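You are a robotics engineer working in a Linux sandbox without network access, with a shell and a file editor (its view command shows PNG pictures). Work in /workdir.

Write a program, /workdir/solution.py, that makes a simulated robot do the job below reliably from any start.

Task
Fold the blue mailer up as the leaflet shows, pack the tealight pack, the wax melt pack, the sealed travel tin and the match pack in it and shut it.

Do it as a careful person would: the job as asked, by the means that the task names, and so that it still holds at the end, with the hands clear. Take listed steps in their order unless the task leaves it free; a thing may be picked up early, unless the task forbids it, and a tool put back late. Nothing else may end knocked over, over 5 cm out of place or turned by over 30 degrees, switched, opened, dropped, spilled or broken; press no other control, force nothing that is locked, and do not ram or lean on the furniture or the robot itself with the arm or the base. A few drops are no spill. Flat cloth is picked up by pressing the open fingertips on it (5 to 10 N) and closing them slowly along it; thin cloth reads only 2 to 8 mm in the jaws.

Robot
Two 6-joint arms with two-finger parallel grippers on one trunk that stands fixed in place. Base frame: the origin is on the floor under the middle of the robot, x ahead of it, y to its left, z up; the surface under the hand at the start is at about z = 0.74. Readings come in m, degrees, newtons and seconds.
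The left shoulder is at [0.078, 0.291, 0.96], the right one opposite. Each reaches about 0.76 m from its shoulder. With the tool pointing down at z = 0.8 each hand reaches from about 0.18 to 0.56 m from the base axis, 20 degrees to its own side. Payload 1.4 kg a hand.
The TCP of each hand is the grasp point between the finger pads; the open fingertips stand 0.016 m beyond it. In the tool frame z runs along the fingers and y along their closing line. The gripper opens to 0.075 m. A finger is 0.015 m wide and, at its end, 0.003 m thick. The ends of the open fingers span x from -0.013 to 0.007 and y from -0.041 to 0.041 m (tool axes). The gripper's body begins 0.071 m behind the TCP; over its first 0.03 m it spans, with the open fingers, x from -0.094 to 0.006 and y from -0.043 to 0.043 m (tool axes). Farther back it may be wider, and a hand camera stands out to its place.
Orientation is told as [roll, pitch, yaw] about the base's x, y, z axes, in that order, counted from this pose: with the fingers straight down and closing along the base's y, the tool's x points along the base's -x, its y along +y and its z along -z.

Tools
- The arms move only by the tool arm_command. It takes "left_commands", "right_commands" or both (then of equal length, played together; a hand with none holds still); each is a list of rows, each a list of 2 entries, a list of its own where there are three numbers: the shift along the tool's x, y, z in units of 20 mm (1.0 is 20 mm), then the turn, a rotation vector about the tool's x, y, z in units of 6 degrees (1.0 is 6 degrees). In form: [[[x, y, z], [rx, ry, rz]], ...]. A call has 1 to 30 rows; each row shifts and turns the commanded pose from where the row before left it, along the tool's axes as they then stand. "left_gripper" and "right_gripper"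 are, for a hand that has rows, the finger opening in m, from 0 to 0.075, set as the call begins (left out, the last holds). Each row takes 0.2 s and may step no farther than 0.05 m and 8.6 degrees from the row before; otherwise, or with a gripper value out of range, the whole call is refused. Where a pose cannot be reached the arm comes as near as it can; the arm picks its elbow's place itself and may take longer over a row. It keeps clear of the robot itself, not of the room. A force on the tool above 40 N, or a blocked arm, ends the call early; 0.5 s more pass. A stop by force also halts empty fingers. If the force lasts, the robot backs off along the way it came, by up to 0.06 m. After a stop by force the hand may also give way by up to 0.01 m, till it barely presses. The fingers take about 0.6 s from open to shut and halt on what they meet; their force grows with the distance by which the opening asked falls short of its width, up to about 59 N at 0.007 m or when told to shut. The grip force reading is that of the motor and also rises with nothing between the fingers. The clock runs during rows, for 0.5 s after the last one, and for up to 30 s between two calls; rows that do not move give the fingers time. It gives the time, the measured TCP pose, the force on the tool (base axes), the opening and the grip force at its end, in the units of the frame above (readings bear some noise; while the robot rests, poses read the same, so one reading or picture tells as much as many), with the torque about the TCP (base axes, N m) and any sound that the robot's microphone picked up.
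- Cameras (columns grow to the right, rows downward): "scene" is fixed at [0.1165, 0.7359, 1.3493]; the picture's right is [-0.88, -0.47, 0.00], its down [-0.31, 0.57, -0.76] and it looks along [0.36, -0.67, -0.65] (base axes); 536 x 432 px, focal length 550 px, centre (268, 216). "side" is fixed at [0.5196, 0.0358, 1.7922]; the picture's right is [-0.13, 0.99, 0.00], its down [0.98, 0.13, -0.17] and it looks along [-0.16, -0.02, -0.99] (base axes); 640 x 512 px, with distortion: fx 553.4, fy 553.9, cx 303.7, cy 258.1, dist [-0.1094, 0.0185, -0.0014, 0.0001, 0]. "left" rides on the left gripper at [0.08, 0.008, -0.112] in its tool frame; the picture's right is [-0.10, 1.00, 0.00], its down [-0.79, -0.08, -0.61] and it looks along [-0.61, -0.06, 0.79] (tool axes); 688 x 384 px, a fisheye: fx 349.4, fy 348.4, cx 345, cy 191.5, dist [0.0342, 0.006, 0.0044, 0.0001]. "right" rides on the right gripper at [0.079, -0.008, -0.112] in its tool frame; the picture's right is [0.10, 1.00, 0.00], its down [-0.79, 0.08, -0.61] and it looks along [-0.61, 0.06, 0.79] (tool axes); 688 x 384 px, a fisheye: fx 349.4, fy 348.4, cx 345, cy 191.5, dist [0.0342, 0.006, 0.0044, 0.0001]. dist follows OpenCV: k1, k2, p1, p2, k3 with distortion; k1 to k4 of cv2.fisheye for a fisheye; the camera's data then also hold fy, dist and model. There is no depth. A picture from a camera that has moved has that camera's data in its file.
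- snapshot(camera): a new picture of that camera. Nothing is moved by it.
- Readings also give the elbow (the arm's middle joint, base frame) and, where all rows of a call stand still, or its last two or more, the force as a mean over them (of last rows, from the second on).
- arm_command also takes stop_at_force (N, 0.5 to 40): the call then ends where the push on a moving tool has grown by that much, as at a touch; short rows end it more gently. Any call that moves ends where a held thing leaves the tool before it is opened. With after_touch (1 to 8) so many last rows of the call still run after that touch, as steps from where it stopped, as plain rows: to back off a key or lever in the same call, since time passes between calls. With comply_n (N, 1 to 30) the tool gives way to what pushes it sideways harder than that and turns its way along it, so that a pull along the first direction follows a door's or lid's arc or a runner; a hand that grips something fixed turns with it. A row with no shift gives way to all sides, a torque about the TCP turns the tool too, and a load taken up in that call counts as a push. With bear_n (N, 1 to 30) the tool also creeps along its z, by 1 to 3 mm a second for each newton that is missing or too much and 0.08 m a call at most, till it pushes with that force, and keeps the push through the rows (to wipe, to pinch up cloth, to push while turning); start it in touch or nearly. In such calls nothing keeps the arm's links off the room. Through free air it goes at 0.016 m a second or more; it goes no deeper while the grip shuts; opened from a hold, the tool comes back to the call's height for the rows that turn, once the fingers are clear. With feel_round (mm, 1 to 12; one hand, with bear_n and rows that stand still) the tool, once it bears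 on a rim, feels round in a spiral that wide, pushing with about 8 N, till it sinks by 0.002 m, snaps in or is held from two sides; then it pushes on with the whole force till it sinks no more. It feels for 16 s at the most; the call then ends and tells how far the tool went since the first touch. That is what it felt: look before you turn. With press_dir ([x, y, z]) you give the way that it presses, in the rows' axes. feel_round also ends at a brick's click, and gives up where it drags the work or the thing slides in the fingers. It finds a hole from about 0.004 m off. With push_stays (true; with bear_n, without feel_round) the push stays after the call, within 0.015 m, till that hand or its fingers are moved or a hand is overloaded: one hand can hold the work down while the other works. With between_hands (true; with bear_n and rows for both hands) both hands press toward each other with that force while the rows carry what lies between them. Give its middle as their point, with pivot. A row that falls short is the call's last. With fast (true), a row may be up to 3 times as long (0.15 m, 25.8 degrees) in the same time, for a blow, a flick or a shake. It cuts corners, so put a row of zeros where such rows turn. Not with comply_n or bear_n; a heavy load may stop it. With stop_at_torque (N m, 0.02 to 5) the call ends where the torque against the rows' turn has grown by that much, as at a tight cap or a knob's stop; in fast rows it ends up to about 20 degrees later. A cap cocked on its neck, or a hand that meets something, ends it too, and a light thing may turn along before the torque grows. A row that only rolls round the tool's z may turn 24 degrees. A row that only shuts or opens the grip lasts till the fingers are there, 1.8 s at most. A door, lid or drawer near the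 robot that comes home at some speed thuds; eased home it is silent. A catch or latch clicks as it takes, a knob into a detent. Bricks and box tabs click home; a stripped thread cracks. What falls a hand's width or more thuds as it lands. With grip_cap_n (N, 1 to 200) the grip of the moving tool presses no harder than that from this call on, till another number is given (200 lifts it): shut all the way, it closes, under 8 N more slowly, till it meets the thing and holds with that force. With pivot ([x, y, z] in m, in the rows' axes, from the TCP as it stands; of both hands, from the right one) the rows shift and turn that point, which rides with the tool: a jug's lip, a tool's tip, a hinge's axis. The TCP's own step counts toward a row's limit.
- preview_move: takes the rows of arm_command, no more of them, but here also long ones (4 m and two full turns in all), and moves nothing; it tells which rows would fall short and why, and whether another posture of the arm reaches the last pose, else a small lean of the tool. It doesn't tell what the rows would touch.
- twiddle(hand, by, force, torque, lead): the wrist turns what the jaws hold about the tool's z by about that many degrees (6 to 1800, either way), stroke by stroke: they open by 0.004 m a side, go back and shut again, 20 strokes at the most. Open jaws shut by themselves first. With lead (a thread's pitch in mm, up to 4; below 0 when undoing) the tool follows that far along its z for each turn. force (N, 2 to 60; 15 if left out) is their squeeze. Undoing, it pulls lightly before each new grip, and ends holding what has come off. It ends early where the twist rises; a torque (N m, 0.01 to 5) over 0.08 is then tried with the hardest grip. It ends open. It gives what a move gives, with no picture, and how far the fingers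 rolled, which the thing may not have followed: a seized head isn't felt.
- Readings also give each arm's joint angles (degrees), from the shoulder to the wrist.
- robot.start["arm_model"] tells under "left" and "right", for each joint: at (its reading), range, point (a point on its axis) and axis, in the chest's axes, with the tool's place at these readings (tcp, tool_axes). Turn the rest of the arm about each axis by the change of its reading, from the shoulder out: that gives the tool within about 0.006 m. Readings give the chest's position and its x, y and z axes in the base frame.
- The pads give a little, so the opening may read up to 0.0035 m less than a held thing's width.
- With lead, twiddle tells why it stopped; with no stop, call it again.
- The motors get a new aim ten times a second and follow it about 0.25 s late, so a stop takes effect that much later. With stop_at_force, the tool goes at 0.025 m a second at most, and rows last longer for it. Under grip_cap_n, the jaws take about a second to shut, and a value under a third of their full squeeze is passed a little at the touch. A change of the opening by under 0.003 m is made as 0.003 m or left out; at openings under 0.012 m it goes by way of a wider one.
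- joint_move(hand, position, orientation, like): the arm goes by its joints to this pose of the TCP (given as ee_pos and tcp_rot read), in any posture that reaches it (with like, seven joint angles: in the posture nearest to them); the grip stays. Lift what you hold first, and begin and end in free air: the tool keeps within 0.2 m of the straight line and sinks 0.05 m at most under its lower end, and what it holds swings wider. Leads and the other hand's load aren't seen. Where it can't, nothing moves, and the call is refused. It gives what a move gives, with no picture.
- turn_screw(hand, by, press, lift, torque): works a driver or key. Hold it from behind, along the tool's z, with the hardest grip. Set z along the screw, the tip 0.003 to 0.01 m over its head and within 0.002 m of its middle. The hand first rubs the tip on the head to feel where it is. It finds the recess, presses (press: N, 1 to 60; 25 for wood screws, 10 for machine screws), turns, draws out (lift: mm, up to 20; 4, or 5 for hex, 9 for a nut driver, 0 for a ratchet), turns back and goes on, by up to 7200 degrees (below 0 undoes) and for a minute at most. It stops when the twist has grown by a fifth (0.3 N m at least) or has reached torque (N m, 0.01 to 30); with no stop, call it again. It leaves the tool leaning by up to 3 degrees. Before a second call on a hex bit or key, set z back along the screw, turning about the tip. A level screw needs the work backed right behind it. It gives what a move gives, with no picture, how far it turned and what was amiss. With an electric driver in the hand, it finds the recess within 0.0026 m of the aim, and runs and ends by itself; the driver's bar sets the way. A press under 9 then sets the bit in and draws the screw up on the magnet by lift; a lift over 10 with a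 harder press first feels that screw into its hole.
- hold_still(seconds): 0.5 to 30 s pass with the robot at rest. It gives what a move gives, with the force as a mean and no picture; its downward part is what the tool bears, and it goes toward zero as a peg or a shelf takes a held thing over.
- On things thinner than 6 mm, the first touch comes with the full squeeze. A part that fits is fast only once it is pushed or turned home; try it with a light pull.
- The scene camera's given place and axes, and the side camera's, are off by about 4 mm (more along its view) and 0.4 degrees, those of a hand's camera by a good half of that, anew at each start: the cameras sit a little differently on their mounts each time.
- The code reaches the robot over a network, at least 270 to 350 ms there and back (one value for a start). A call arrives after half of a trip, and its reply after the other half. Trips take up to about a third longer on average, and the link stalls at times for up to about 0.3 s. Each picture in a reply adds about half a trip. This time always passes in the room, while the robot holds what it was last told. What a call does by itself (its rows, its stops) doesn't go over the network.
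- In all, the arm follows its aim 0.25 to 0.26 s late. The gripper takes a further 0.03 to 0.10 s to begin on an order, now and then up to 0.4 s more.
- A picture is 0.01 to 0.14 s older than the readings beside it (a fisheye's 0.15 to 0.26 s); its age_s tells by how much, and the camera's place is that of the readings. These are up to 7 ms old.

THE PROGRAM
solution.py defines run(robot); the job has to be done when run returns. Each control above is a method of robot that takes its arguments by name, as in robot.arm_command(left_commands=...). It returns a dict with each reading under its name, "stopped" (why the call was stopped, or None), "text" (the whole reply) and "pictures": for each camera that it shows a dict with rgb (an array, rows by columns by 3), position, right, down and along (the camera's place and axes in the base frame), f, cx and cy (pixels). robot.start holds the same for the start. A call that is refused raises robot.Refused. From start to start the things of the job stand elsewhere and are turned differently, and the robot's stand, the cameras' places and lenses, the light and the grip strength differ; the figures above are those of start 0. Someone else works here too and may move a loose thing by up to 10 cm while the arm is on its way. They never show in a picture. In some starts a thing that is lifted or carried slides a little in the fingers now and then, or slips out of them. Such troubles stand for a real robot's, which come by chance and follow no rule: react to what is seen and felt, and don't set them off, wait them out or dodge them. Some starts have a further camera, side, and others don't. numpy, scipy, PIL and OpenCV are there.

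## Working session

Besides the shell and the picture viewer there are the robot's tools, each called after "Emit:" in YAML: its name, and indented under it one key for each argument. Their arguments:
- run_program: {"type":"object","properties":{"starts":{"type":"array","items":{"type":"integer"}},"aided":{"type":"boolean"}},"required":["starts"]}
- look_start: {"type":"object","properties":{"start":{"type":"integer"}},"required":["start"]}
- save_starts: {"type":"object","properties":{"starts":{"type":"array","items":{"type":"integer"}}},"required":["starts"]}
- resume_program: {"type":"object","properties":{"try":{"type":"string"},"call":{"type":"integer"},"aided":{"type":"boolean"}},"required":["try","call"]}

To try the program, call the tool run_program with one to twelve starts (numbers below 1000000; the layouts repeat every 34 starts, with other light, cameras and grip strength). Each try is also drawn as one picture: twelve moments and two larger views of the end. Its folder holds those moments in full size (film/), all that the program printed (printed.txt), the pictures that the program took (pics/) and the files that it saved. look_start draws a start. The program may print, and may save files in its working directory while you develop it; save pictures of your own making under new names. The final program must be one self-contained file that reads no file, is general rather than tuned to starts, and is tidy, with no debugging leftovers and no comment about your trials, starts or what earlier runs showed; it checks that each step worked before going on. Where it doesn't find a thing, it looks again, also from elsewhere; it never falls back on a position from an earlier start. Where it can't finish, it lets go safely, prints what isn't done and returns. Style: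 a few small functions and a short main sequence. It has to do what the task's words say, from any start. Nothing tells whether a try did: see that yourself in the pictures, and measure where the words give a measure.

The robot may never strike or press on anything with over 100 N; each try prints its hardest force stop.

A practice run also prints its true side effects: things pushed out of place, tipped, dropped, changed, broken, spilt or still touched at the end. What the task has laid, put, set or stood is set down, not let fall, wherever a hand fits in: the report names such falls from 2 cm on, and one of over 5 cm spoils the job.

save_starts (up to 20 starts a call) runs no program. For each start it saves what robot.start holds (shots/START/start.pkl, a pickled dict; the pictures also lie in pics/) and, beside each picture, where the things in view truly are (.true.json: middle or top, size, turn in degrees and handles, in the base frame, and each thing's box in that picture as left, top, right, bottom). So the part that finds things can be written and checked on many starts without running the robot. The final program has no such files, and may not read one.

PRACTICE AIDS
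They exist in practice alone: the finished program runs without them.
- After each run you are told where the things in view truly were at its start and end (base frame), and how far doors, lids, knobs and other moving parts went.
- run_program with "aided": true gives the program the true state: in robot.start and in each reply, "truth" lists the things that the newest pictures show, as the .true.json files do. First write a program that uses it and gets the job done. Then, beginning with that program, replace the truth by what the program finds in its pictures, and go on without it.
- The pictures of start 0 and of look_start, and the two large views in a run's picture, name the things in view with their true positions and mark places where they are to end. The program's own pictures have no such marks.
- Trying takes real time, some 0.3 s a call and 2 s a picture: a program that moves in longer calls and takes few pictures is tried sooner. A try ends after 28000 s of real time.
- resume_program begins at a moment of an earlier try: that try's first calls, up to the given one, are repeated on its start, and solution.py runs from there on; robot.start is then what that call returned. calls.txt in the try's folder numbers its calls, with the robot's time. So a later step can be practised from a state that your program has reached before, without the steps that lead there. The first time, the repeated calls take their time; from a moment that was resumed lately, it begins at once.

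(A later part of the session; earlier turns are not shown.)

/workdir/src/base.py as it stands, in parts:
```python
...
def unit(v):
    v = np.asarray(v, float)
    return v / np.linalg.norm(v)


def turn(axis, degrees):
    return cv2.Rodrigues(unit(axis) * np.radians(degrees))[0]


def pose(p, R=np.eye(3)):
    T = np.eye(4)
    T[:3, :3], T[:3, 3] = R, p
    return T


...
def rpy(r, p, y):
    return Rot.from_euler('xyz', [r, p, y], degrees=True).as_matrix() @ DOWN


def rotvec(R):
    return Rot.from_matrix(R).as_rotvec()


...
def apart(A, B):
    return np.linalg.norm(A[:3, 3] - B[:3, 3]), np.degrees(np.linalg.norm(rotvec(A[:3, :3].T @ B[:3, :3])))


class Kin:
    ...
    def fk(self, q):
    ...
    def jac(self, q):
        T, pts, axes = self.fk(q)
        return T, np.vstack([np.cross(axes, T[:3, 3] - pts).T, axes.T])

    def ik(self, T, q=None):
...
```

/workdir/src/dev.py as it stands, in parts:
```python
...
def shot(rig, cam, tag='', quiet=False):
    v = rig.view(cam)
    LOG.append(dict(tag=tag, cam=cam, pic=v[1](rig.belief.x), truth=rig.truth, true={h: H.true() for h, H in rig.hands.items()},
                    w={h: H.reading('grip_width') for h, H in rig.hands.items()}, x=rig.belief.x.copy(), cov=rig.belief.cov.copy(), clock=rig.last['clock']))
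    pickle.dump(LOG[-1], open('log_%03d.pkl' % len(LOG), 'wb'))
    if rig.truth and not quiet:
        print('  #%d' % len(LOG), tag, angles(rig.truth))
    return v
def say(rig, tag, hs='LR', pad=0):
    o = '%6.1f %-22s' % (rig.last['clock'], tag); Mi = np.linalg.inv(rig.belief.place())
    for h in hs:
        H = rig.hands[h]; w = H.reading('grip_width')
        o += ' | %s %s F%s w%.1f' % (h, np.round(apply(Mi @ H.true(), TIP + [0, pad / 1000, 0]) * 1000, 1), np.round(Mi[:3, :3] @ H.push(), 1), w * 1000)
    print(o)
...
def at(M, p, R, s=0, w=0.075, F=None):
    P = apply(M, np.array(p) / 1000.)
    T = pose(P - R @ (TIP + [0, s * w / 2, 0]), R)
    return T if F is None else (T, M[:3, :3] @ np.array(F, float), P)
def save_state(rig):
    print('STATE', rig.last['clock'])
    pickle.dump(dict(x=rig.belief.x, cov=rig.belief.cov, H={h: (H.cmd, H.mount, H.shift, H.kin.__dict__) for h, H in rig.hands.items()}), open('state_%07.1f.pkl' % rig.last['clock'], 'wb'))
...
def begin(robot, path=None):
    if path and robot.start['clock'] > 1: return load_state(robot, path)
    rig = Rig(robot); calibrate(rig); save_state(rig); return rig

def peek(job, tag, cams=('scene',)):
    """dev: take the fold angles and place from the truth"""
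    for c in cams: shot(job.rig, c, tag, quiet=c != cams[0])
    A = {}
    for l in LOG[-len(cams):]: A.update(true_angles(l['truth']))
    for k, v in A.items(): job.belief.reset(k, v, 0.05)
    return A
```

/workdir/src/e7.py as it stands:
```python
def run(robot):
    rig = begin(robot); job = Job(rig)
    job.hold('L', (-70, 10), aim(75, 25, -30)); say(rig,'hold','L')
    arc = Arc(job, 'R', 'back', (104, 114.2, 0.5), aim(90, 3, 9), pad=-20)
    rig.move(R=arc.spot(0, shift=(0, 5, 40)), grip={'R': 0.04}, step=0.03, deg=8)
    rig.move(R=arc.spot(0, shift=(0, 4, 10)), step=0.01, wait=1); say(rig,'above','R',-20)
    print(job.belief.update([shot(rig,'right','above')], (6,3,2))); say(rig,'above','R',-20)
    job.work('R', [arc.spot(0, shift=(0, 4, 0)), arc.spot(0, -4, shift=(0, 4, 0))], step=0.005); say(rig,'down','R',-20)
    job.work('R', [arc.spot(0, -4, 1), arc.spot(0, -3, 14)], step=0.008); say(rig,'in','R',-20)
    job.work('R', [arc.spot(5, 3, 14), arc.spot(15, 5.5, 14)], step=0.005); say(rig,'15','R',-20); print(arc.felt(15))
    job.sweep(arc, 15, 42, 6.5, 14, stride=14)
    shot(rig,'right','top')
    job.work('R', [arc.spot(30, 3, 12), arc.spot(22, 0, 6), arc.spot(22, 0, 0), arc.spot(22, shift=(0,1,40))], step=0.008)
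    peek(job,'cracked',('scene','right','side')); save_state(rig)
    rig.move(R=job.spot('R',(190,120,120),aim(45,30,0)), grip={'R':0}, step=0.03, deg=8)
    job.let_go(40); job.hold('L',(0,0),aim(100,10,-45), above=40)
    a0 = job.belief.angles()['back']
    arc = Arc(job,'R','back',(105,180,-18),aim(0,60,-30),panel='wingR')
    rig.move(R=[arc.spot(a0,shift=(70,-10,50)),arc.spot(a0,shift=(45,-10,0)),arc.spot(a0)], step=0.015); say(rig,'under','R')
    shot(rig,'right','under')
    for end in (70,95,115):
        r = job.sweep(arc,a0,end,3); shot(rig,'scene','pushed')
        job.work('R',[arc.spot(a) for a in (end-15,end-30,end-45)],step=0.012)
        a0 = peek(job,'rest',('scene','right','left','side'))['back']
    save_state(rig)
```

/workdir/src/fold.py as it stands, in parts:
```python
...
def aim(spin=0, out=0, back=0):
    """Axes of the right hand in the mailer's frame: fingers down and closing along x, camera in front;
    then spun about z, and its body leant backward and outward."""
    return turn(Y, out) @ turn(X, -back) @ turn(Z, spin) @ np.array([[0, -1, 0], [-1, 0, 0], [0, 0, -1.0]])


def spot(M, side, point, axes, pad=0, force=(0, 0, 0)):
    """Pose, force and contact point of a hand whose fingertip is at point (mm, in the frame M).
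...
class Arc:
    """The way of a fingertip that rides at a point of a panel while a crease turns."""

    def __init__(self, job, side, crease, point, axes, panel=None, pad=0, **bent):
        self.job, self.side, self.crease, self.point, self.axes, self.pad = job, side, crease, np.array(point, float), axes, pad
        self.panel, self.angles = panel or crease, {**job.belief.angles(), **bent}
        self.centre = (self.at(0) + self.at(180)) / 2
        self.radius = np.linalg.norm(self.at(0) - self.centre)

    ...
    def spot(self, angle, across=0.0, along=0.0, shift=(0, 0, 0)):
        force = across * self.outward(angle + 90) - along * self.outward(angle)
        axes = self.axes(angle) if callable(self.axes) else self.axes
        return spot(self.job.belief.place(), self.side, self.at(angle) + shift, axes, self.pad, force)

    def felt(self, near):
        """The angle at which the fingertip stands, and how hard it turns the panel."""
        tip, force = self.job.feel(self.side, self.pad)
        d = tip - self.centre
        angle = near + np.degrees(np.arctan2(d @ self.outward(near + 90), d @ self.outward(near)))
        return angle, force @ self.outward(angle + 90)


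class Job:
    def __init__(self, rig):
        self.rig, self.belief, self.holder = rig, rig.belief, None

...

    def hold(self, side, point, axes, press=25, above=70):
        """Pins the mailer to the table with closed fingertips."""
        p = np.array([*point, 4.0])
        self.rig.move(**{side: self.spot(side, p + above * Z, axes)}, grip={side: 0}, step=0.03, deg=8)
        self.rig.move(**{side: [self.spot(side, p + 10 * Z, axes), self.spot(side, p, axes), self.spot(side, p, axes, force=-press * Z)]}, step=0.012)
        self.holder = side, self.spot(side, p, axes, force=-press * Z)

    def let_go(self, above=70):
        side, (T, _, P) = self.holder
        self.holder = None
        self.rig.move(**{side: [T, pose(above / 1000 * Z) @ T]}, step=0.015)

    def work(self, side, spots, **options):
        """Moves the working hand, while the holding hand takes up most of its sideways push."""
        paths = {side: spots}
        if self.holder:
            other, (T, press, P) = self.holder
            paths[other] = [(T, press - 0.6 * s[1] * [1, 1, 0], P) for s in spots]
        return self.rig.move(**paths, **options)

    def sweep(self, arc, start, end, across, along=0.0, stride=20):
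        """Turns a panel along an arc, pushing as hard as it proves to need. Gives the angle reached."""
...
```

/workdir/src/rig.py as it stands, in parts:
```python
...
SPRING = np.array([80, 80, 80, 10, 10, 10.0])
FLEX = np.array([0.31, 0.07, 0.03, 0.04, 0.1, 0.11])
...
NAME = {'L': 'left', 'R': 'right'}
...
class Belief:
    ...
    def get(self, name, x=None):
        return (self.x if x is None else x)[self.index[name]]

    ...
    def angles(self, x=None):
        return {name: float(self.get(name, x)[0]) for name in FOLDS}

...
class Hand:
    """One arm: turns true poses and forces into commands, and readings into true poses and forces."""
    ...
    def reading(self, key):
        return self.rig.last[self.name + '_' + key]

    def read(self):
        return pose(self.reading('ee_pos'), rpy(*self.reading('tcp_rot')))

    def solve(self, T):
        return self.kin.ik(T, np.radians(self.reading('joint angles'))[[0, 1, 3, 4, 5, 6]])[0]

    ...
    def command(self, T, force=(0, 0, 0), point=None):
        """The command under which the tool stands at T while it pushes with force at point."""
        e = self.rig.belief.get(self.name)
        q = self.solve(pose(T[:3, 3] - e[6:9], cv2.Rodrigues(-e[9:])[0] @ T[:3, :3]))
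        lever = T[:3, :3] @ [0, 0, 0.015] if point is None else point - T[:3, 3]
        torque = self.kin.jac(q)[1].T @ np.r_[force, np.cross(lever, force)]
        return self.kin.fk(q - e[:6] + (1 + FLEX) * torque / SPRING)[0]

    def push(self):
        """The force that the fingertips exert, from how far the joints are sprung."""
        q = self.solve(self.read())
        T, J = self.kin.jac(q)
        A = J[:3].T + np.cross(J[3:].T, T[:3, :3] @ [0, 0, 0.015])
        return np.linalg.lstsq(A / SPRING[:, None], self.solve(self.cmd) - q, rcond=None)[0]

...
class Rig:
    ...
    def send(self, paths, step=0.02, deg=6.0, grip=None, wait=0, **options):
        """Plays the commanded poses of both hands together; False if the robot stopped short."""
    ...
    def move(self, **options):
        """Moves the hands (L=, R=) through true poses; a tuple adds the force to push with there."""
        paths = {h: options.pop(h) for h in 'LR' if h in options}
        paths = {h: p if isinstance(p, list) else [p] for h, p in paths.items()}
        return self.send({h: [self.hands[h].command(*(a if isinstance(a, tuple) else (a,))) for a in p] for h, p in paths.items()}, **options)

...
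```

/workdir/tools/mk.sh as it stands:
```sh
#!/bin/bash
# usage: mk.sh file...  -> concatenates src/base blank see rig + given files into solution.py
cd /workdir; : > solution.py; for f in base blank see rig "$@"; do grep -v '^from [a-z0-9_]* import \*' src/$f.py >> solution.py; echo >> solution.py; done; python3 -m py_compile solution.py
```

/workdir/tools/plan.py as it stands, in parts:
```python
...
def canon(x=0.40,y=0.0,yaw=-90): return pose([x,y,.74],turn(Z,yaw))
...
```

View /workdir/runs/015_start13/film.png

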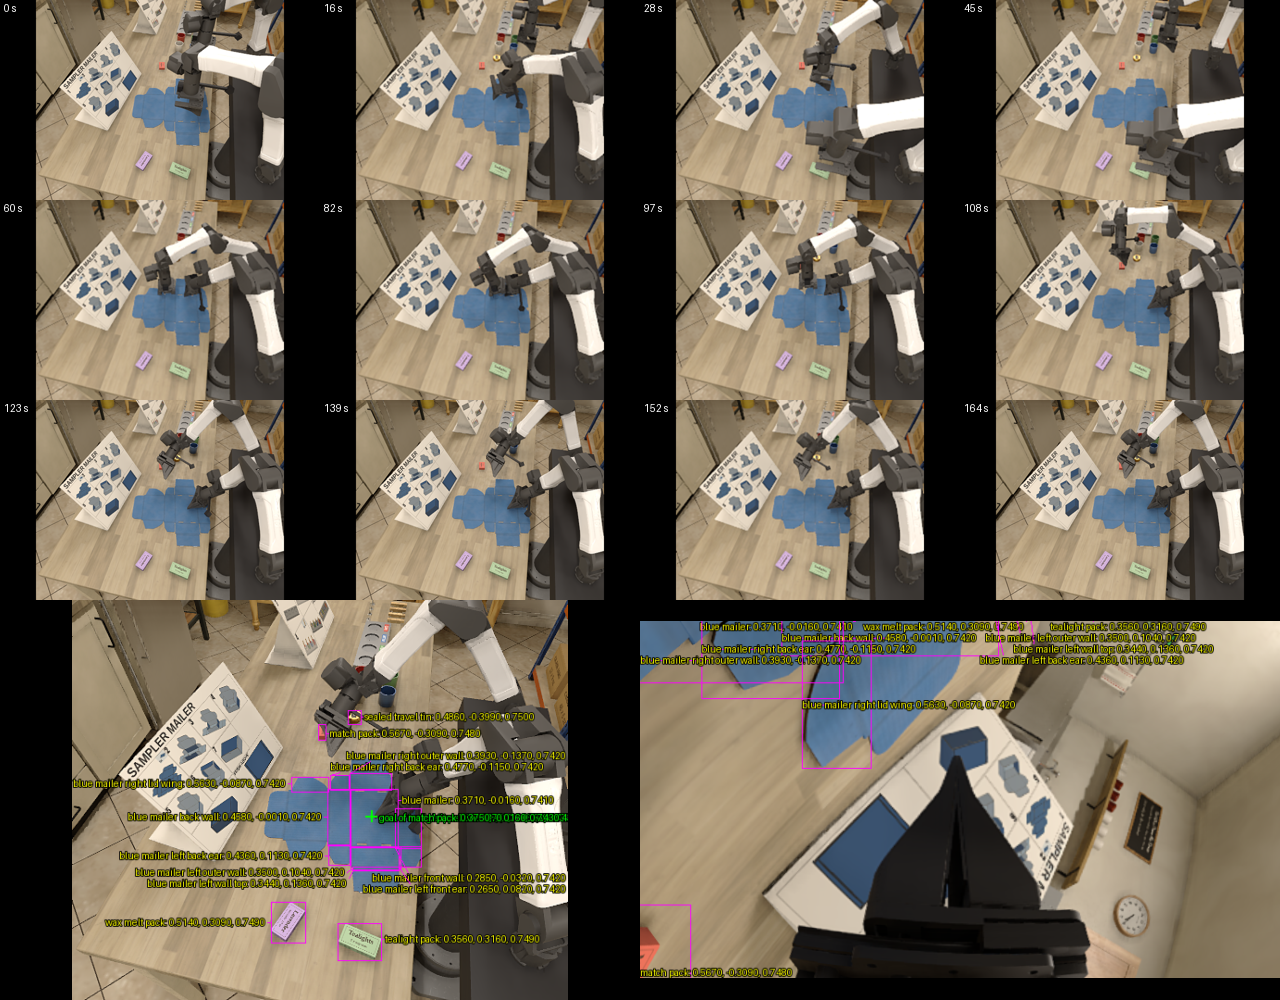

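```bash
cd /workdir && python3 - <<'EOF'
import sys; sys.path.insert(0,'/workdir/tools')
from plan import *
def dev(h,T,F):
    K=KIN[h]; q,m=K.ik(T); J=K.jac(q)[1]; tau=J.T@np.r_[F,np.cross(T[:3,:3]@[0,0,.015],F)]
    dq=(1+FLEX)*tau/SPRING; C=K.fk(q+dq)[0]
    print('tau',tau.round(1),'dq',np.degrees(dq).round(1),'apart',np.round(np.array(apart(T,C))*[1000,1],1))
M=pose([.422,-.116,.74],turn(Z,-1)); T=at(M,[-30,35,4],rpy(-40,0,0))
dev('L',T,np.array([0,0,-20.])); dev('L',T,np.array([0,-12,-20.]))
M=canon(.372,-.021,-80)
for f in (15,20,25): dev('L',spot(M,'L',np.array([-70,10,4]),aim(75,25,-30))[0],np.array([0,0,-f]))
for f in (25,): dev('L',spot(M,'L',np.array([0,0,4]),aim(100,10,-45))[0],np.array([0,0,-f]))
EOF
cat runs/015_start13/printed.txt | sed -n 17,24p
```

```text
tau [ 0.   9.4  5.1  1.3  2.2 -0.6] dq [ 0.   7.2  3.8  7.5 13.7 -3.6] apart [128.5  22. ]
tau [ 4.   7.9  2.6 -0.2  1.2 -0.2] dq [ 3.8  6.1  1.9 -0.9  7.4 -1. ] apart [78.1  9.9]
tau [ 0.   7.3  4.4  1.5 -0.8  0.2] dq [ 0.   5.6  3.2  9.1 -4.8  1.4] apart [108.3  18.3]
tau [ 0.   9.8  5.9  2.  -1.   0.3] dq [ 0.   7.5  4.3 12.2 -6.4  1.8] apart [142.9  24.4]
tau [ 0.  12.2  7.3  2.6 -1.3  0.4] dq [ 0.   9.4  5.4 15.2 -8.   2.3] apart [176.6  30.5]
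tau [ 0.  10.2  5.2  1.2 -3.   0.8] dq [  0.    7.8   3.9   7.3 -19.2   5. ] apart [135.4  25.5]
  88.6 back 29>148.9 T0.4     | R [112.4  39.3  13.5] F[ 0.2 -8.9  5.1] w39.0
  90.4 back 42>163.6 T0.2     | R [111.9  39.6   7.2] F[-0.2 -6.3  1.8] w39.4
  #16 top M[371 -20 741] y-80.0 t0
  !! 96.7 stopped in row 22 (left hand): the arm was blocked (hand on something outside); the commanded pose is now the measured one []
  #17 cracked M[371 -20 741] y-80.0 t0
STATE 96.7
  !! 108.5 None ["left hand out of reach, approached as far as the arm can: row 14 (row 14: the arm would meet the robot's body; short by 0.012 m and 2.0 degrees)"]
 113.3 under                  | R [132.8 196.2   5.3] F[-6.9  3.3 -4.8] w0.0
```

```bash
cd /workdir && sed -n 46,52p runs/015_start13/calls.txt; python3 - <<'EOF'
s=open('/workdir/src/fold.py').read()
s=s.replace("press=25, above=70","press=10, above=70")
s=s.replace("paths[other] = [(T, press - 0.6 * s[1] * [1, 1, 0], P) for s in spots]","paths[other] = [(T, press - 0.6 * s[1] * [1, 1, 0] - 0.7 * np.linalg.norm(s[1]) * Z, P) for s in spots]")
open('/workdir/src/fold.py','w').write(s)
s=open('/workdir/src/rig.py').read()
s=s.replace("""        return self.kin.fk(q - e[:6] + (1 + FLEX) * torque / SPRING)[0]
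""","""        sprung = (1 + FLEX) * torque / SPRING
        distance, angle = apart(self.kin.fk(q)[0], self.kin.fk(q + sprung)[0])
        return self.kin.fk(q - e[:6] + sprung / max(1, distance / 0.125, angle / 22))[0]
""")
open('/workdir/src/rig.py','w').write(s)
s=open('/workdir/src/e7.py').read()
s=s.replace("rig = begin(robot);","rig = begin(robot,'/workdir/runs/015_start13/state_00045.2.pkl');")
s=s.replace("say(rig,'down','R',-20)","say(rig,'down','R',-20); say(rig,'','L')").replace("say(rig,'in','R',-20)","say(rig,'in','R',-20); say(rig,'','L')")
s=s.replace("save_state(rig)\n    rig.move(R=job.spot('R',(190","save_state(rig)\n    if job.belief.angles()['back']<5: return\n    rig.move(R=job.spot('R',(190")
open('/workdir/src/e7.py','w').write(s)
EOF
tools/mk.sh dev fold e7
```

```text
46 100.5 s arm_command
47 102.7 s arm_command
48 104.9 s arm_command
49 108.5 s arm_command
50 113.3 s arm_command
51 113.7 s snapshot
52 116.5 s arm_command
```

Emit:
resume_program:
  try: "015_start13"
  call: 29
  aided: true

```text
start 13: the program ran to its end; ended at 82 s after 15 calls; force stops 0; side effects: sampler box is still touched; picture: runs/016_start13/film.png
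truly, at the start (base frame, m): blue mailer middle [0.372, -0.021, 0.741], turned -80.0 degrees; tealight pack middle [0.356, 0.316, 0.749], turned 169.0 degrees; blue mailer inside top [0.376, -0.02, 0.743], turned -80.0 degrees; wax melt pack middle [0.514, 0.309, 0.749], turned 70.0 degrees; sealed travel tin middle [0.486, -0.399, 0.75], turned -78.0 degrees; match pack middle [0.567, -0.309, 0.748], turned -77.0 degrees; blue mailer left outer wall middle [0.352, 0.1, 0.741], turned to -0.0 degrees (shut 90.0, open 0.0); blue mailer left wall top middle [0.346, 0.132, 0.741], turned to 0.0 degrees (shut 90.0, open 0.0); blue mailer left inner wall middle [0.341, 0.163, 0.741], turned to 0.0 degrees (shut 90.0, open 0.0); blue mailer left front ear middle [0.267, 0.079, 0.741], turned to -0.0 degrees (shut 90.0, open 0.0); blue mailer left back ear middle [0.438, 0.108, 0.741], turned to 0.0 degrees (shut 90.0, open 0.0); blue mailer front wall middle [0.286, -0.036, 0.741], turned to 0.0 degrees (shut 90.0, open 0.0); blue mailer right front ear middle [0.307, -0.15, 0.741], turned to -0.0 degrees (shut 90.0, open 0.0); blue mailer right outer wall middle [0.393, -0.141, 0.741], turned to -0.0 degrees (shut 90.0, open 0.0); blue mailer back wall middle [0.459, -0.006, 0.741], turned to -0.0 degrees (shut 90.0, open 0.0); blue mailer right wall top middle [0.399, -0.173, 0.741], turned to 0.0 degrees (shut 90.0, open 0.0)
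truly, at the end (base frame, m): blue mailer middle [0.374, -0.02, 0.741], turned -80.0 degrees; tealight pack middle [0.356, 0.316, 0.749], turned 169.0 degrees; blue mailer inside top [0.378, -0.019, 0.743], turned -80.0 degrees; wax melt pack middle [0.514, 0.309, 0.749], turned 70.0 degrees; sealed travel tin middle [0.486, -0.399, 0.75], turned -78.0 degrees; match pack middle [0.567, -0.309, 0.748], turned -77.0 degrees; blue mailer right outer wall middle [0.395, -0.141, 0.741], turned to 0.0 degrees (shut 90.0, open 0.0); blue mailer right back ear middle [0.479, -0.12, 0.742], turned to 0.0 degrees (shut 90.0, open 0.0); blue mailer right wall top middle [0.4, -0.173, 0.741], turned to 0.0 degrees (shut 90.0, open 0.0); blue mailer right front ear middle [0.308, -0.149, 0.742], turned to 0.0 degrees (shut 90.0, open 0.0); blue mailer back wall middle [0.461, -0.005, 0.741], turned to 0.0 degrees (shut 90.0, open 0.0); blue mailer right lid wing middle [0.564, -0.092, 0.742], turned to 0.0 degrees (shut 90.0, open 0.0); blue mailer front wall middle [0.287, -0.035, 0.742], turned to 0.0 degrees (shut 90.0, open 0.0); blue mailer right inner wall middle [0.405, -0.204, 0.742], turned to 0.0 degrees (shut 90.0, open 0.0); blue mailer lid middle [0.546, 0.01, 0.741], turned to -0.0 degrees (shut 90.0, open 0.0); blue mailer left outer wall middle [0.353, 0.101, 0.741], turned to -0.0 degrees (shut 90.0, open 0.0)
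truly, parts that move: blue mailer left outer wall turns from 90 (shut) to 0 (open) degrees: -0 at the start, -0 to -0 on the way, -0 at the end; blue mailer left wall top turns from 90 (shut) to 0 (open) degrees: 0 at the start, 0 to 0 on the way, 0 at the end; blue mailer left inner wall turns from 90 (shut) to 0 (open) degrees: 0 at the start, 0 to 0 on the way, 0 at the end; blue mailer left front ear turns from 90 (shut) to 0 (open) degrees: -0 at the start, -0 to -0 on the way, -0 at the end; blue mailer left back ear turns from 90 (shut) to 0 (open) degrees: 0 at the start, 0 to 0 on the way, 0 at the end; blue mailer front wall turns from 90 (shut) to 0 (open) degrees: 0 at the start, 0 to 0 on the way, 0 at the end; blue mailer right front ear turns from 90 (shut) to 0 (open) degrees: -0 at the start, -0 to -0 on the way, 0 at the end; blue mailer right outer wall turns from 90 (shut) to 0 (open) degrees: -0 at the start, -0 to -0 on the way, 0 at the end
  52.7 hold                   | L [74.8  6.9  7.9] F[  1.    1.7 -11.3] w0.0
  58.4 above                  | R [104.3 118.7  14.8] F[ 0.1 -0.3 -0.9] w40.0
  #1 above M[372 -21 741] y-80.0 t0
195
  58.4 above                  | R [104.9 118.4  14.7] F[ 0.1 -0.3 -0.9] w40.0
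  61.4 down                   | R [104.7 117.1   0.8] F[-0.1 -0.6 -3.8] w40.0
  61.4                        | L [75.4  5.6  7.4] F[  1.2   1.9 -14. ] w0.0
  !! 65.3 stopped in row 12 (right hand): the arm was blocked (hand on something outside); the commanded pose is now the measured one []
  65.3 in                     | R [105.7 120.4   1.4] F[0. 0. 0.] w40.0
  65.3                        | L [78.7 10.5 10.5] F[0. 0. 0.] w0.0
  71.8 15                     | R [108.5  42.3   8.9] F[ 0.8 -4.   3.9] w39.4
(np.float64(156.22364613824004), np.float64(-1.8481023179022))
  !! 72.8 None ['right hand out of reach, approached as far as the arm can: row 1 (row 1: the arm would meet the other arm; short by 0.006 m and 0.0 degrees)']
  72.8 back 29>159.0 T-3.5    | R [109.1  42.2   8. ] F[ 0.1 -3.5  5.1] w39.4
  74.7 back 42>169.4 T2.2     | R [110.   42.2   4.6] F[ 0.2 -4.  -1.4] w39.0
  #2 top M[374 -20 741] y-80.0 t0
  #3 cracked M[374 -20 741] y-80.0 t0
STATE 80.4
```

```bash
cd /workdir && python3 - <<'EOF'
import sys; sys.path.insert(0,'/workdir/tools')
from plan import *
def dev(h,T,F):
    K=KIN[h]; q,m=K.ik(T); J=K.jac(q)[1]; tau=J.T@np.r_[F,np.cross(T[:3,:3]@[0,0,.015],F)]
    dq=(1+FLEX)*tau/SPRING; C=K.fk(q+dq)[0]
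    print('q',np.degrees(q).round(),'tau',tau.round(1),'dq',np.degrees(dq).round(1),'apart',np.round(np.array(apart(T,C))*[1000,1],1))
M=canon(.372,-.021,-80)
T,F,P=spot(M,'R',np.array([104,114,0]),aim(90,3,9),-20,np.array([0,-14,-3.])); dev('R',T,F)
M=pose([.422,-.116,.74],turn(Z,-1)); dev('R',at(M,[-30,-116,0],rpy(8,0,0),-1,.03),np.array([0,12,-3.]))
M=canon(.372,-.021,-80)
T,F,P=spot(M,'L',np.array([-70,10,4]),aim(75,25,-30),0,np.array([0,8.4,-20.])); dev('L',T,F)
EOF
grep -n "blocked" -r runs/*/printed.txt | cut -c1-170
```

```text
q [ 28.  69.  48.  71.  84. -73.] tau [ 1.6  4.2  4.8  3.3 -0.9  0.6] dq [ 1.5  3.2  3.5 19.4 -5.7  3.7] apart [110.9  27.2]
q [  9.  40. 105.  34.  82.   9.] tau [ 4.   0.6 -0.3 -0.6 -2.   0.5] dq [  3.7   0.4  -0.2  -3.5 -12.7   3.2] apart [61.7 13.2]
q [ 56.  48.  97.   1. 108.  -8.] tau [-3.7  9.1  4.5  1.3  0.2 -0. ] dq [-3.5  6.9  3.3  7.6  1.1 -0.1] apart [118.1  18.3]
runs/015_start13/printed.txt:3:  !! 55.0 stopped in row 22 (left hand): the arm was blocked (hand on something outside); the commanded pose is now the measured one []
runs/015_start13/printed.txt:9:  !! 68.2 stopped in row 30 (left hand): the arm was blocked (hand on something outside); the commanded pose is now the measured one []
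runs/015_start13/printed.txt:11:  !! 75.5 stopped in row 30 (left hand): the arm was blocked (hand on something outside); the commanded pose is now the measured one []
runs/015_start13/printed.txt:13:  !! 83.9 stopped in row 4 (left hand): the arm was blocked (hand on the other arm); the commanded pose is now the measured one []
runs/015_start13/printed.txt:20:  !! 96.7 stopped in row 22 (left hand): the arm was blocked (hand on something outside); the commanded pose is now the measured one []
runs/016_start13/printed.txt:8:  !! 65.3 stopped in row 12 (right hand): the arm was blocked (hand on something outside); the commanded pose is now the measured one []
```

```bash
cd /workdir && cat > src/e8.py <<'EOF'
def run(robot):
    rig = begin(robot,'/workdir/runs/015_start13/state_00045.2.pkl'); job = Job(rig)
    H = rig.hands['R']
    def cmdfor(T,F,P):
        e = rig.belief.get(H.name)
        q = H.solve(pose(T[:3, 3] - e[6:9], cv2.Rodrigues(-e[9:])[0] @ T[:3, :3]))
        torque = H.kin.jac(q)[1].T @ np.r_[F, np.cross(P-T[:3,3], F)]
        return H.kin.fk(q - e[:6] + torque / SPRING)[0]
    for p,ax,d,fs in (((0,0,3),aim(45,0,0),(0,0,-1),range(15,39,3)),((60,30,3),aim(90,3,9),(0,-.55,-1),range(12,38,2)),((0,0,3),aim(45,30,20),(0,0,-1),range(10,36,2)),((-60,0,3),aim(75,25,-30),(0,0,-1),range(14,36,2))):
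        rig.move(R=[job.spot('R',np.add(p,(0,0,50)),ax),job.spot('R',p,ax)],grip={'R':0},step=0.02)
        prev=None
        for f in fs:
            ok=rig.send({'R':[cmdfor(*job.spot('R',p,ax,force=f*unit(d)))]},step=0.008)
            if not ok: print('blocked at',f); break
            prev=(f,np.round(np.array(apart(H.cmd,H.read()))*[1000,1],1),np.degrees(H.solve(H.cmd)-H.solve(H.read())).round(1),rig.force if 0 else H.reading('wrist_force'))
        print(prev)
        rig.move(R=[job.spot('R',p,ax),job.spot('R',np.add(p,(0,0,50)),ax)],step=0.02)
EOF
tools/mk.sh dev fold e8
```

```text
(no output)
```

Emit:
resume_program:
  try: "015_start13"
  call: 29

```text
start 13: the program ran to its end; ended at 123 s after 48 calls; force stops 0; side effects: none; picture: runs/017_start13/film.png
truly, at the start (base frame, m): blue mailer middle [0.372, -0.021, 0.741], turned -80.0 degrees; tealight pack middle [0.356, 0.316, 0.749], turned 169.0 degrees; blue mailer inside top [0.376, -0.02, 0.743], turned -80.0 degrees; wax melt pack middle [0.514, 0.309, 0.749], turned 70.0 degrees; sealed travel tin middle [0.486, -0.399, 0.75], turned -78.0 degrees; match pack middle [0.567, -0.309, 0.748], turned -77.0 degrees; blue mailer left outer wall middle [0.352, 0.1, 0.741], turned to -0.0 degrees (shut 90.0, open 0.0); blue mailer left wall top middle [0.346, 0.132, 0.741], turned to 0.0 degrees (shut 90.0, open 0.0); blue mailer left inner wall middle [0.341, 0.163, 0.741], turned to 0.0 degrees (shut 90.0, open 0.0); blue mailer left front ear middle [0.267, 0.079, 0.741], turned to -0.0 degrees (shut 90.0, open 0.0); blue mailer left back ear middle [0.438, 0.108, 0.741], turned to 0.0 degrees (shut 90.0, open 0.0); blue mailer front wall middle [0.286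, -0.036, 0.741], turned to 0.0 degrees (shut 90.0, open 0.0); blue mailer right front ear middle [0.307, -0.15, 0.741], turned to -0.0 degrees (shut 90.0, open 0.0); blue mailer right outer wall middle [0.393, -0.141, 0.741], turned to -0.0 degrees (shut 90.0, open 0.0); blue mailer back wall middle [0.459, -0.006, 0.741], turned to -0.0 degrees (shut 90.0, open 0.0); blue mailer right wall top middle [0.399, -0.173, 0.741], turned to 0.0 degrees (shut 90.0, open 0.0)
truly, at the end (base frame, m): blue mailer middle [0.314, -0.052, 0.742], turned -76.0 degrees; tealight pack middle [0.356, 0.316, 0.749], turned 169.0 degrees; blue mailer inside top [0.317, -0.051, 0.743], turned -76.0 degrees; wax melt pack middle [0.514, 0.309, 0.749], turned 70.0 degrees; sealed travel tin middle [0.486, -0.399, 0.75], turned -78.0 degrees; match pack middle [0.567, -0.309, 0.748], turned -77.0 degrees; blue mailer left back ear middle [0.369, 0.082, 0.742], turned to 0.1 degrees (shut 90.0, open 0.0); blue mailer back wall middle [0.399, -0.03, 0.742], turned to -0.0 degrees (shut 90.0, open 0.0); blue mailer left outer wall middle [0.283, 0.067, 0.742], turned to 0.0 degrees (shut 90.0, open 0.0); blue mailer left wall top middle [0.275, 0.098, 0.742], turned to 0.0 degrees (shut 90.0, open 0.0); blue mailer left inner wall middle [0.267, 0.129, 0.742], turned to 0.0 degrees (shut 90.0, open 0.0); blue mailer left lid wing middle [0.458, 0.092, 0.742], turned to 0.0 degrees (shut 90.0, open 0.0); blue mailer lid middle [0.482, -0.008, 0.742], turned to 0.0 degrees (shut 90.0, open 0.0); blue mailer left front ear middle [0.201, 0.039, 0.742], turned to 0.1 degrees (shut 90.0, open 0.0); blue mailer front wall middle [0.229, -0.074, 0.742], turned to 0.1 degrees (shut 90.0, open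 0.0); blue mailer right back ear middle [0.427, -0.142, 0.742], turned to 0.0 degrees (shut 90.0, open 0.0)
truly, parts that move: blue mailer left outer wall turns from 90 (shut) to 0 (open) degrees: -0 at the start, -0 to 0.2 on the way, 0 at the end; blue mailer left wall top turns from 90 (shut) to 0 (open) degrees: 0 at the start, 0 to 0 on the way, 0 at the end; blue mailer left inner wall turns from 90 (shut) to 0 (open) degrees: 0 at the start, 0 to 0 on the way, 0 at the end; blue mailer left front ear turns from 90 (shut) to 0 (open) degrees: -0 at the start, -0 to 0.1 on the way, 0.1 at the end; blue mailer left back ear turns from 90 (shut) to 0 (open) degrees: 0 at the start, 0 to 0.1 on the way, 0.1 at the end; blue mailer front wall turns from 90 (shut) to 0 (open) degrees: 0 at the start, 0 to 0.1 on the way, 0.1 at the end; blue mailer right front ear turns from 90 (shut) to 0 (open) degrees: -0 at the start, -0 to -0 on the way, 0 at the end; blue mailer right outer wall turns from 90 (shut) to 0 (open) degrees: -0 at the start, -0 to -0 on the way, 0 at the end
(36, array([87.1,  4.8]), array([ 0. ,  9.4,  3.7, -8.6, -1.3, -0.3]), [1.6, 1.9, 32.6])
(36, array([45. ,  4.6]), array([ 0.4,  3.7,  1.4, -9. ,  0.8, -1.3]), [2.2, -0.1, 13.0])
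(34, array([114.2,  15.7]), array([ -0.4,   9.2,   3.5, -14.9,  14.4,  -5.2]), [-2.5, -0.5, 32.3])
  !! 121.4 stopped in row 2 (right hand): the arm was blocked (hand on something outside); the commanded pose is now the measured one []
blocked at 24
(22, array([142.8,  25.5]), array([-0.4,  6.9,  4.2, 14.2, -2.8,  1.7]), [-1.1, -0.6, 22.7])
```

```bash
cd /workdir
python3 - <<'EOF'
s=open('/workdir/src/rig.py').read()
a=s.index("        sprung = (1 + FLEX)"); b=s.index("    def push(self)")
s=s[:a]+"""        sprung = torque / SPRING
        sprung /= max(1, np.degrees(abs(sprung).max()) / 13)
        return self.kin.fk(q - e[:6] + (1 + FLEX) * sprung)[0]

"""+s[b:]
open('/workdir/src/rig.py','w').write(s)
s=open('/workdir/src/fold.py').read()
s=s.replace("    def __init__(self, job, side, crease, point, axes, panel=None, pad=0, **bent):\n","    def __init__(self, job, side, crease, point, axes, panel=None, pad=0, **bent):\n")
open('/workdir/src/fold.py','w').write(s)
EOF
cat > src/e7.py <<'EOF'
def run(robot):
    rig = begin(robot,'/workdir/runs/015_start13/state_00045.2.pkl'); job = Job(rig)
    job.hold('L', (-25, 25), aim(45, 12, 0)); say(rig,'hold','L')
    arc = Arc(job, 'R', 'front', (28, -116.5, 0.8), aim(90, 0, -18), pad=15)
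    rig.move(R=arc.spot(0, shift=(0, -12, 40)), grip={'R': 0.03}, step=0.03, deg=8)
    job.work('R', [arc.spot(0, shift=(0, -9, 0)), arc.spot(0, -4, shift=(0, -8, 0)), arc.spot(0, -4, 1), arc.spot(0, -3, 15)], step=0.008); say(rig,'in','R',15); say(rig,'','L')
    job.work('R', [arc.spot(5, 3, 15), arc.spot(15, 5.5, 15)], step=0.005); say(rig,'15','R',15); print(arc.felt(15))
    job.sweep(arc, 15, 38, 6.5, 15, stride=12)
    job.work('R', [arc.spot(28, 3, 12), arc.spot(17, 0, 6), arc.spot(17, 0, 0), arc.spot(17, shift=(0,-15,10)), arc.spot(17, shift=(30,-15,60))], step=0.008)
    peek(job,'cracked',('scene','right','side')); save_state(rig)
    if job.belief.angles()['front']<5: return
    job.let_go(40)
    rig.move(R=job.spot('R',(210,60,120),aim(45,30,-10)), grip={'R':0}, step=0.03, deg=8)
    job.hold('L',(40,-106),aim(60,15,0),press=4,above=50)
    arc = Arc(job,'R','back',(105,180,-18),aim(0,60,-30),panel='wingR')
    rig.move(R=[arc.spot(15,shift=(70,-20,40)),arc.spot(15,shift=(50,-15,5))], step=0.02, deg=8)
    peek(job,'tilted',('scene','right'))
    rig.move(R=[arc.spot(15)], step=0.012); say(rig,'under','R')
    job.let_go(50); job.hold('L',(0,0),aim(95,15,-40), above=50)
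    a0=15
    peek(job,'held',('scene','right'))
    for end in (70,95,115):
        r = job.sweep(arc,a0,end,3); shot(rig,'scene','pushed')
        job.work('R',[arc.spot(a) for a in (end-15,end-30,end-45)],step=0.012)
        a0 = peek(job,'rest',('scene','right','left','side'))['back']
    save_state(rig)
EOF
tools/mk.sh dev fold e7
```

```text
(no output)
```

Emit:
resume_program:
  try: "015_start13"
  call: 29
  aided: true

```text
start 13: the program ran to its end; ended at 73 s after 11 calls; force stops 0; side effects: sampler box is still touched; picture: runs/018_start13/film.png
truly, at the start (base frame, m): blue mailer middle [0.372, -0.021, 0.741], turned -80.0 degrees; tealight pack middle [0.356, 0.316, 0.749], turned 169.0 degrees; blue mailer inside top [0.376, -0.02, 0.743], turned -80.0 degrees; wax melt pack middle [0.514, 0.309, 0.749], turned 70.0 degrees; sealed travel tin middle [0.486, -0.399, 0.75], turned -78.0 degrees; match pack middle [0.567, -0.309, 0.748], turned -77.0 degrees; blue mailer left outer wall middle [0.352, 0.1, 0.741], turned to -0.0 degrees (shut 90.0, open 0.0); blue mailer left wall top middle [0.346, 0.132, 0.741], turned to 0.0 degrees (shut 90.0, open 0.0); blue mailer left inner wall middle [0.341, 0.163, 0.741], turned to 0.0 degrees (shut 90.0, open 0.0); blue mailer left front ear middle [0.267, 0.079, 0.741], turned to -0.0 degrees (shut 90.0, open 0.0); blue mailer left back ear middle [0.438, 0.108, 0.741], turned to 0.0 degrees (shut 90.0, open 0.0); blue mailer front wall middle [0.286, -0.036, 0.741], turned to 0.0 degrees (shut 90.0, open 0.0); blue mailer right front ear middle [0.307, -0.15, 0.741], turned to -0.0 degrees (shut 90.0, open 0.0); blue mailer right outer wall middle [0.393, -0.141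, 0.741], turned to -0.0 degrees (shut 90.0, open 0.0); blue mailer back wall middle [0.459, -0.006, 0.741], turned to -0.0 degrees (shut 90.0, open 0.0); blue mailer right wall top middle [0.399, -0.173, 0.741], turned to 0.0 degrees (shut 90.0, open 0.0)
truly, at the end (base frame, m): blue mailer middle [0.369, -0.018, 0.741], turned -80.0 degrees; tealight pack middle [0.356, 0.316, 0.749], turned 169.0 degrees; blue mailer inside top [0.373, -0.017, 0.743], turned -80.0 degrees; wax melt pack middle [0.514, 0.309, 0.749], turned 70.0 degrees; sealed travel tin middle [0.486, -0.399, 0.75], turned -78.0 degrees; match pack middle [0.567, -0.309, 0.748], turned -77.0 degrees; blue mailer front wall middle [0.283, -0.033, 0.742], turned to 0.9 degrees (shut 90.0, open 0.0); blue mailer back wall middle [0.456, -0.003, 0.741], turned to -0.0 degrees (shut 90.0, open 0.0); blue mailer right front ear middle [0.303, -0.147, 0.742], turned to -0.0 degrees (shut 90.0, open 0.0); blue mailer right outer wall middle [0.39, -0.139, 0.742], turned to 0.0 degrees (shut 90.0, open 0.0); blue mailer right back ear middle [0.474, -0.118, 0.742], turned to 0.0 degrees (shut 90.0, open 0.0); blue mailer right wall top middle [0.395, -0.171, 0.742], turned to -0.0 degrees (shut 90.0, open 0.0); blue mailer left outer wall middle [0.348, 0.103, 0.742], turned to 0.0 degrees (shut 90.0, open 0.0); blue mailer lid middle [0.541, 0.011, 0.742], turned to 0.0 degrees (shut 90.0, open 0.0); blue mailer left back ear middle [0.435, 0.111, 0.742], turned to 0.0 degrees (shut 90.0, open 0.0); blue mailer left front ear middle [0.264, 0.082, 0.742], turned to -0.0 degrees (shut 90.0, open 0.0)
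truly, parts that move: blue mailer left outer wall turns from 90 (shut) to 0 (open) degrees: -0 at the start, -0 to -0 on the way, 0 at the end; blue mailer left wall top turns from 90 (shut) to 0 (open) degrees: 0 at the start, 0 to 0 on the way, 0 at the end; blue mailer left inner wall turns from 90 (shut) to 0 (open) degrees: 0 at the start, 0 to 0 on the way, 0 at the end; blue mailer left front ear turns from 90 (shut) to 0 (open) degrees: -0 at the start, -0 to -0 on the way, -0 at the end; blue mailer left back ear turns from 90 (shut) to 0 (open) degrees: 0 at the start, 0 to 0 on the way, 0 at the end; blue mailer front wall turns from 90 (shut) to 0 (open) degrees: 0 at the start, 0 to 1.3 on the way, 0.9 at the end; blue mailer right front ear turns from 90 (shut) to 0 (open) degrees: -0 at the start, -0 to -0 on the way, -0 at the end; blue mailer right outer wall turns from 90 (shut) to 0 (open) degrees: -0 at the start, -0 to -0 on the way, 0 at the end
  51.9 hold                   | L [25.8 24.6  3.8] F[ 0.4  0.6 -9.9] w0.0
  !! 55.4 None ["right hand out of reach, approached as far as the arm can: row 13 (row 13: the arm would meet the robot's body; short by 0.008 m and 2.0 degrees)"]
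  !! 60.2 None ['left hand out of reach, approached as far as the arm can: row 20 (row 20: the arm would meet the other arm; short by 0.005 m and 1.0 degrees)']
  60.2 in                     | R [  33.8 -119.7    2.9] F[ 0.8 16.7 -4.1] w31.4
  60.2                        | L [24.7 26.3  3.7] F[  0.5  -8.  -20.6] w0.0
  !! 61.6 stopped in row 3 (left hand): the arm was blocked (hand on something outside); the commanded pose is now the measured one []
  61.6 15                     | R [  36.  -124.7    2.9] F[0. 0. 0.] w30.4
(np.float64(1.8871138618587047), np.float64(0.0))
  !! 65.3 None ['left hand out of reach, approached as far as the arm can: row 14 (row 14: the arm would meet the other arm; short by 0.007 m and 1.0 degrees)']
  65.3 front 27>85.2 T3.4     | R [ 23.5 -62.8  42.8] F[-1.2  3.2  2.5] w30.4
  66.7 front 38>83.1 T2.8     | R [ 21.7 -64.4  42.5] F[-0.7  2.6  1.6] w30.4
  !! 70.8 None ["right hand out of reach, approached as far as the arm can: row 16 (row 16: the arm would meet the robot's body; short by 0.006 m and 0.0 degrees)"]
  #1 cracked M[369 -18 741] y-80.0 t0
STATE 70.8
```

```bash
cd /workdir && cat > src/e9.py <<'EOF'
import re
def rows(T0, Ts):
    D = [np.linalg.inv(A) @ B for A, B in zip([T0] + Ts, Ts)]
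    return [[(d[:3, 3] / 0.02).tolist(), (np.degrees(rotvec(d[:3, :3])) / 6).tolist()] for d in D]
def run(robot):
    rig = begin(robot,'/workdir/runs/015_start13/state_00045.2.pkl'); job = Job(rig)
    rng = np.random.default_rng(0); M = pose([0,0,0.74],turn(Z,-90)); out=[]
    K={h:rig.hands[h].kin for h in 'LR'}
    while len(out)<120:
        h='RL'[len(out)%2]
        ax=aim(rng.uniform(0,130),rng.uniform(-10,50),rng.uniform(-50,5)); x=rng.uniform(-60,220); z=rng.choice([0,30,100,200])
        Ts=[spot(M,h,np.array([x,y,z]),ax)[0] for y in np.arange(400,100,-10)]
        if K[h].ik(Ts[0])[1]<5: continue
        r=robot.preview_move(**{NAME[h]+'_commands':rows(rig.hands[h].cmd,Ts)})
        out.append(('body',h,Ts,r['text']))
        if len(out)<4: print(r['text'], [k for k in r])
    while len(out)<320:
        M = pose([0.38,0,0.74],turn(Z,-90)); ax={h:aim(rng.uniform(-10,130),rng.uniform(-15,45),rng.uniform(-45,15)) for h in 'LR'}
        p={h:np.array([rng.uniform(-30,30),rng.uniform(-90,90),rng.uniform(-60,80)]) for h in 'LR'}
        Ts={h:[spot(M,h,p[h]+[d,0,0],ax[h])[0] for d in np.arange(135,-15,-5)] for h in 'LR'}
        if min(K[h].ik(Ts[h][i])[1] for h in 'LR' for i in (0,-1))<5: continue
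        r=robot.preview_move(**{NAME[h]+'_commands':rows(rig.hands[h].cmd,Ts[h]) for h in 'LR'})
        out.append(('arm','LR',Ts,r['text']))
        if len(out)<124: print(r['text'])
    pickle.dump(out,open('probe.pkl','wb'))
EOF
tools/mk.sh dev fold e9
```

```text
(no output)
```

Emit:
resume_program:
  try: "015_start13"
  call: 29

```text
start 13: the program ran to its end; ended at 158 s after 320 calls; force stops 0; side effects: none; picture: runs/019_start13/film.png
truly, at the start (base frame, m): blue mailer middle [0.372, -0.021, 0.741], turned -80.0 degrees; tealight pack middle [0.356, 0.316, 0.749], turned 169.0 degrees; blue mailer inside top [0.376, -0.02, 0.743], turned -80.0 degrees; wax melt pack middle [0.514, 0.309, 0.749], turned 70.0 degrees; sealed travel tin middle [0.486, -0.399, 0.75], turned -78.0 degrees; match pack middle [0.567, -0.309, 0.748], turned -77.0 degrees; blue mailer left outer wall middle [0.352, 0.1, 0.741], turned to -0.0 degrees (shut 90.0, open 0.0); blue mailer left wall top middle [0.346, 0.132, 0.741], turned to 0.0 degrees (shut 90.0, open 0.0); blue mailer left inner wall middle [0.341, 0.163, 0.741], turned to 0.0 degrees (shut 90.0, open 0.0); blue mailer left front ear middle [0.267, 0.079, 0.741], turned to -0.0 degrees (shut 90.0, open 0.0); blue mailer left back ear middle [0.438, 0.108, 0.741], turned to 0.0 degrees (shut 90.0, open 0.0); blue mailer front wall middle [0.286, -0.036, 0.741], turned to 0.0 degrees (shut 90.0, open 0.0); blue mailer right front ear middle [0.307, -0.15, 0.741], turned to -0.0 degrees (shut 90.0, open 0.0); blue mailer right outer wall middle [0.393, -0.141, 0.741], turned to -0.0 degrees (shut 90.0, open 0.0); blue mailer back wall middle [0.459, -0.006, 0.741], turned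 to -0.0 degrees (shut 90.0, open 0.0); blue mailer right wall top middle [0.399, -0.173, 0.741], turned to 0.0 degrees (shut 90.0, open 0.0)
truly, at the end (base frame, m): blue mailer middle [0.372, -0.021, 0.741], turned -80.0 degrees; tealight pack middle [0.356, 0.316, 0.749], turned 169.0 degrees; blue mailer inside top [0.376, -0.02, 0.743], turned -80.0 degrees; wax melt pack middle [0.514, 0.309, 0.749], turned 70.0 degrees; sealed travel tin middle [0.486, -0.399, 0.75], turned -78.0 degrees; match pack middle [0.567, -0.309, 0.748], turned -77.0 degrees; blue mailer left inner wall middle [0.341, 0.163, 0.741], turned to 0.0 degrees (shut 90.0, open 0.0); blue mailer right inner wall middle [0.404, -0.205, 0.741], turned to 0.0 degrees (shut 90.0, open 0.0); blue mailer right front ear middle [0.307, -0.15, 0.741], turned to -0.0 degrees (shut 90.0, open 0.0); blue mailer right wall top middle [0.399, -0.173, 0.741], turned to 0.0 degrees (shut 90.0, open 0.0); blue votive cup middle [0.39, -0.51, 0.766], turned -90.0 degrees; blue mailer left wall top middle [0.346, 0.132, 0.741], turned to 0.0 degrees (shut 90.0, open 0.0); blue mailer right outer wall middle [0.393, -0.141, 0.741], turned to -0.0 degrees (shut 90.0, open 0.0); blue mailer left outer wall middle [0.352, 0.1, 0.741], turned to -0.0 degrees (shut 90.0, open 0.0); blue mailer left front ear middle [0.267, 0.079, 0.741], turned to -0.0 degrees (shut 90.0, open 0.0); blue mailer left back ear middle [0.438, 0.108, 0.741], turned to 0.0 degrees (shut 90.0, open 0.0)
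truly, parts that move: blue mailer left outer wall turns from 90 (shut) to 0 (open) degrees: -0 at the start, -0 to -0 on the way, -0 at the end; blue mailer left wall top turns from 90 (shut) to 0 (open) degrees: 0 at the start, 0 to 0 on the way, 0 at the end; blue mailer left inner wall turns from 90 (shut) to 0 (open) degrees: 0 at the start, 0 to 0 on the way, 0 at the end; blue mailer left front ear turns from 90 (shut) to 0 (open) degrees: -0 at the start, -0 to -0 on the way, -0 at the end; blue mailer left back ear turns from 90 (shut) to 0 (open) degrees: 0 at the start, 0 to 0 on the way, 0 at the end; blue mailer front wall turns from 90 (shut) to 0 (open) degrees: 0 at the start, 0 to 0 on the way, 0 at the end; blue mailer right front ear turns from 90 (shut) to 0 (open) degrees: -0 at the start, -0 to -0 on the way, -0 at the end; blue mailer right outer wall turns from 90 (shut) to 0 (open) degrees: -0 at the start, -0 to -0 on the way, -0 at the end
right hand would fall short: row 9, 10, 11, 12, 13, 14, 15, 16, 17, 18, 19, 20, 21, 22, 23, 24, 25, 26, 27, 28, 29, 30 (row 9: the arm would meet the robot's body; short by 0.004 m and 0.0 degrees; no clear posture reaches the last pose from here) ['stopped', 'text', 'right hand would fall short', 'pictures']
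every row is in reach ['stopped', 'text', 'every row is in reach', 'pictures']
right hand would fall short: row 6, 7, 8, 9, 10, 11, 12, 13, 14, 15, 16, 17, 18, 19, 20, 21, 22, 23, 24, 25, 26, 27, 28, 29, 30 (row 6: joint 3 at its end (1 is at the shoulder); short by 0.005 m and 0.0 degrees; no clear posture reaches the last pose from here) ['stopped', 'text', 'right hand would fall short', 'pictures']
every row is in reach
every row is in reach
every row is in reach
```

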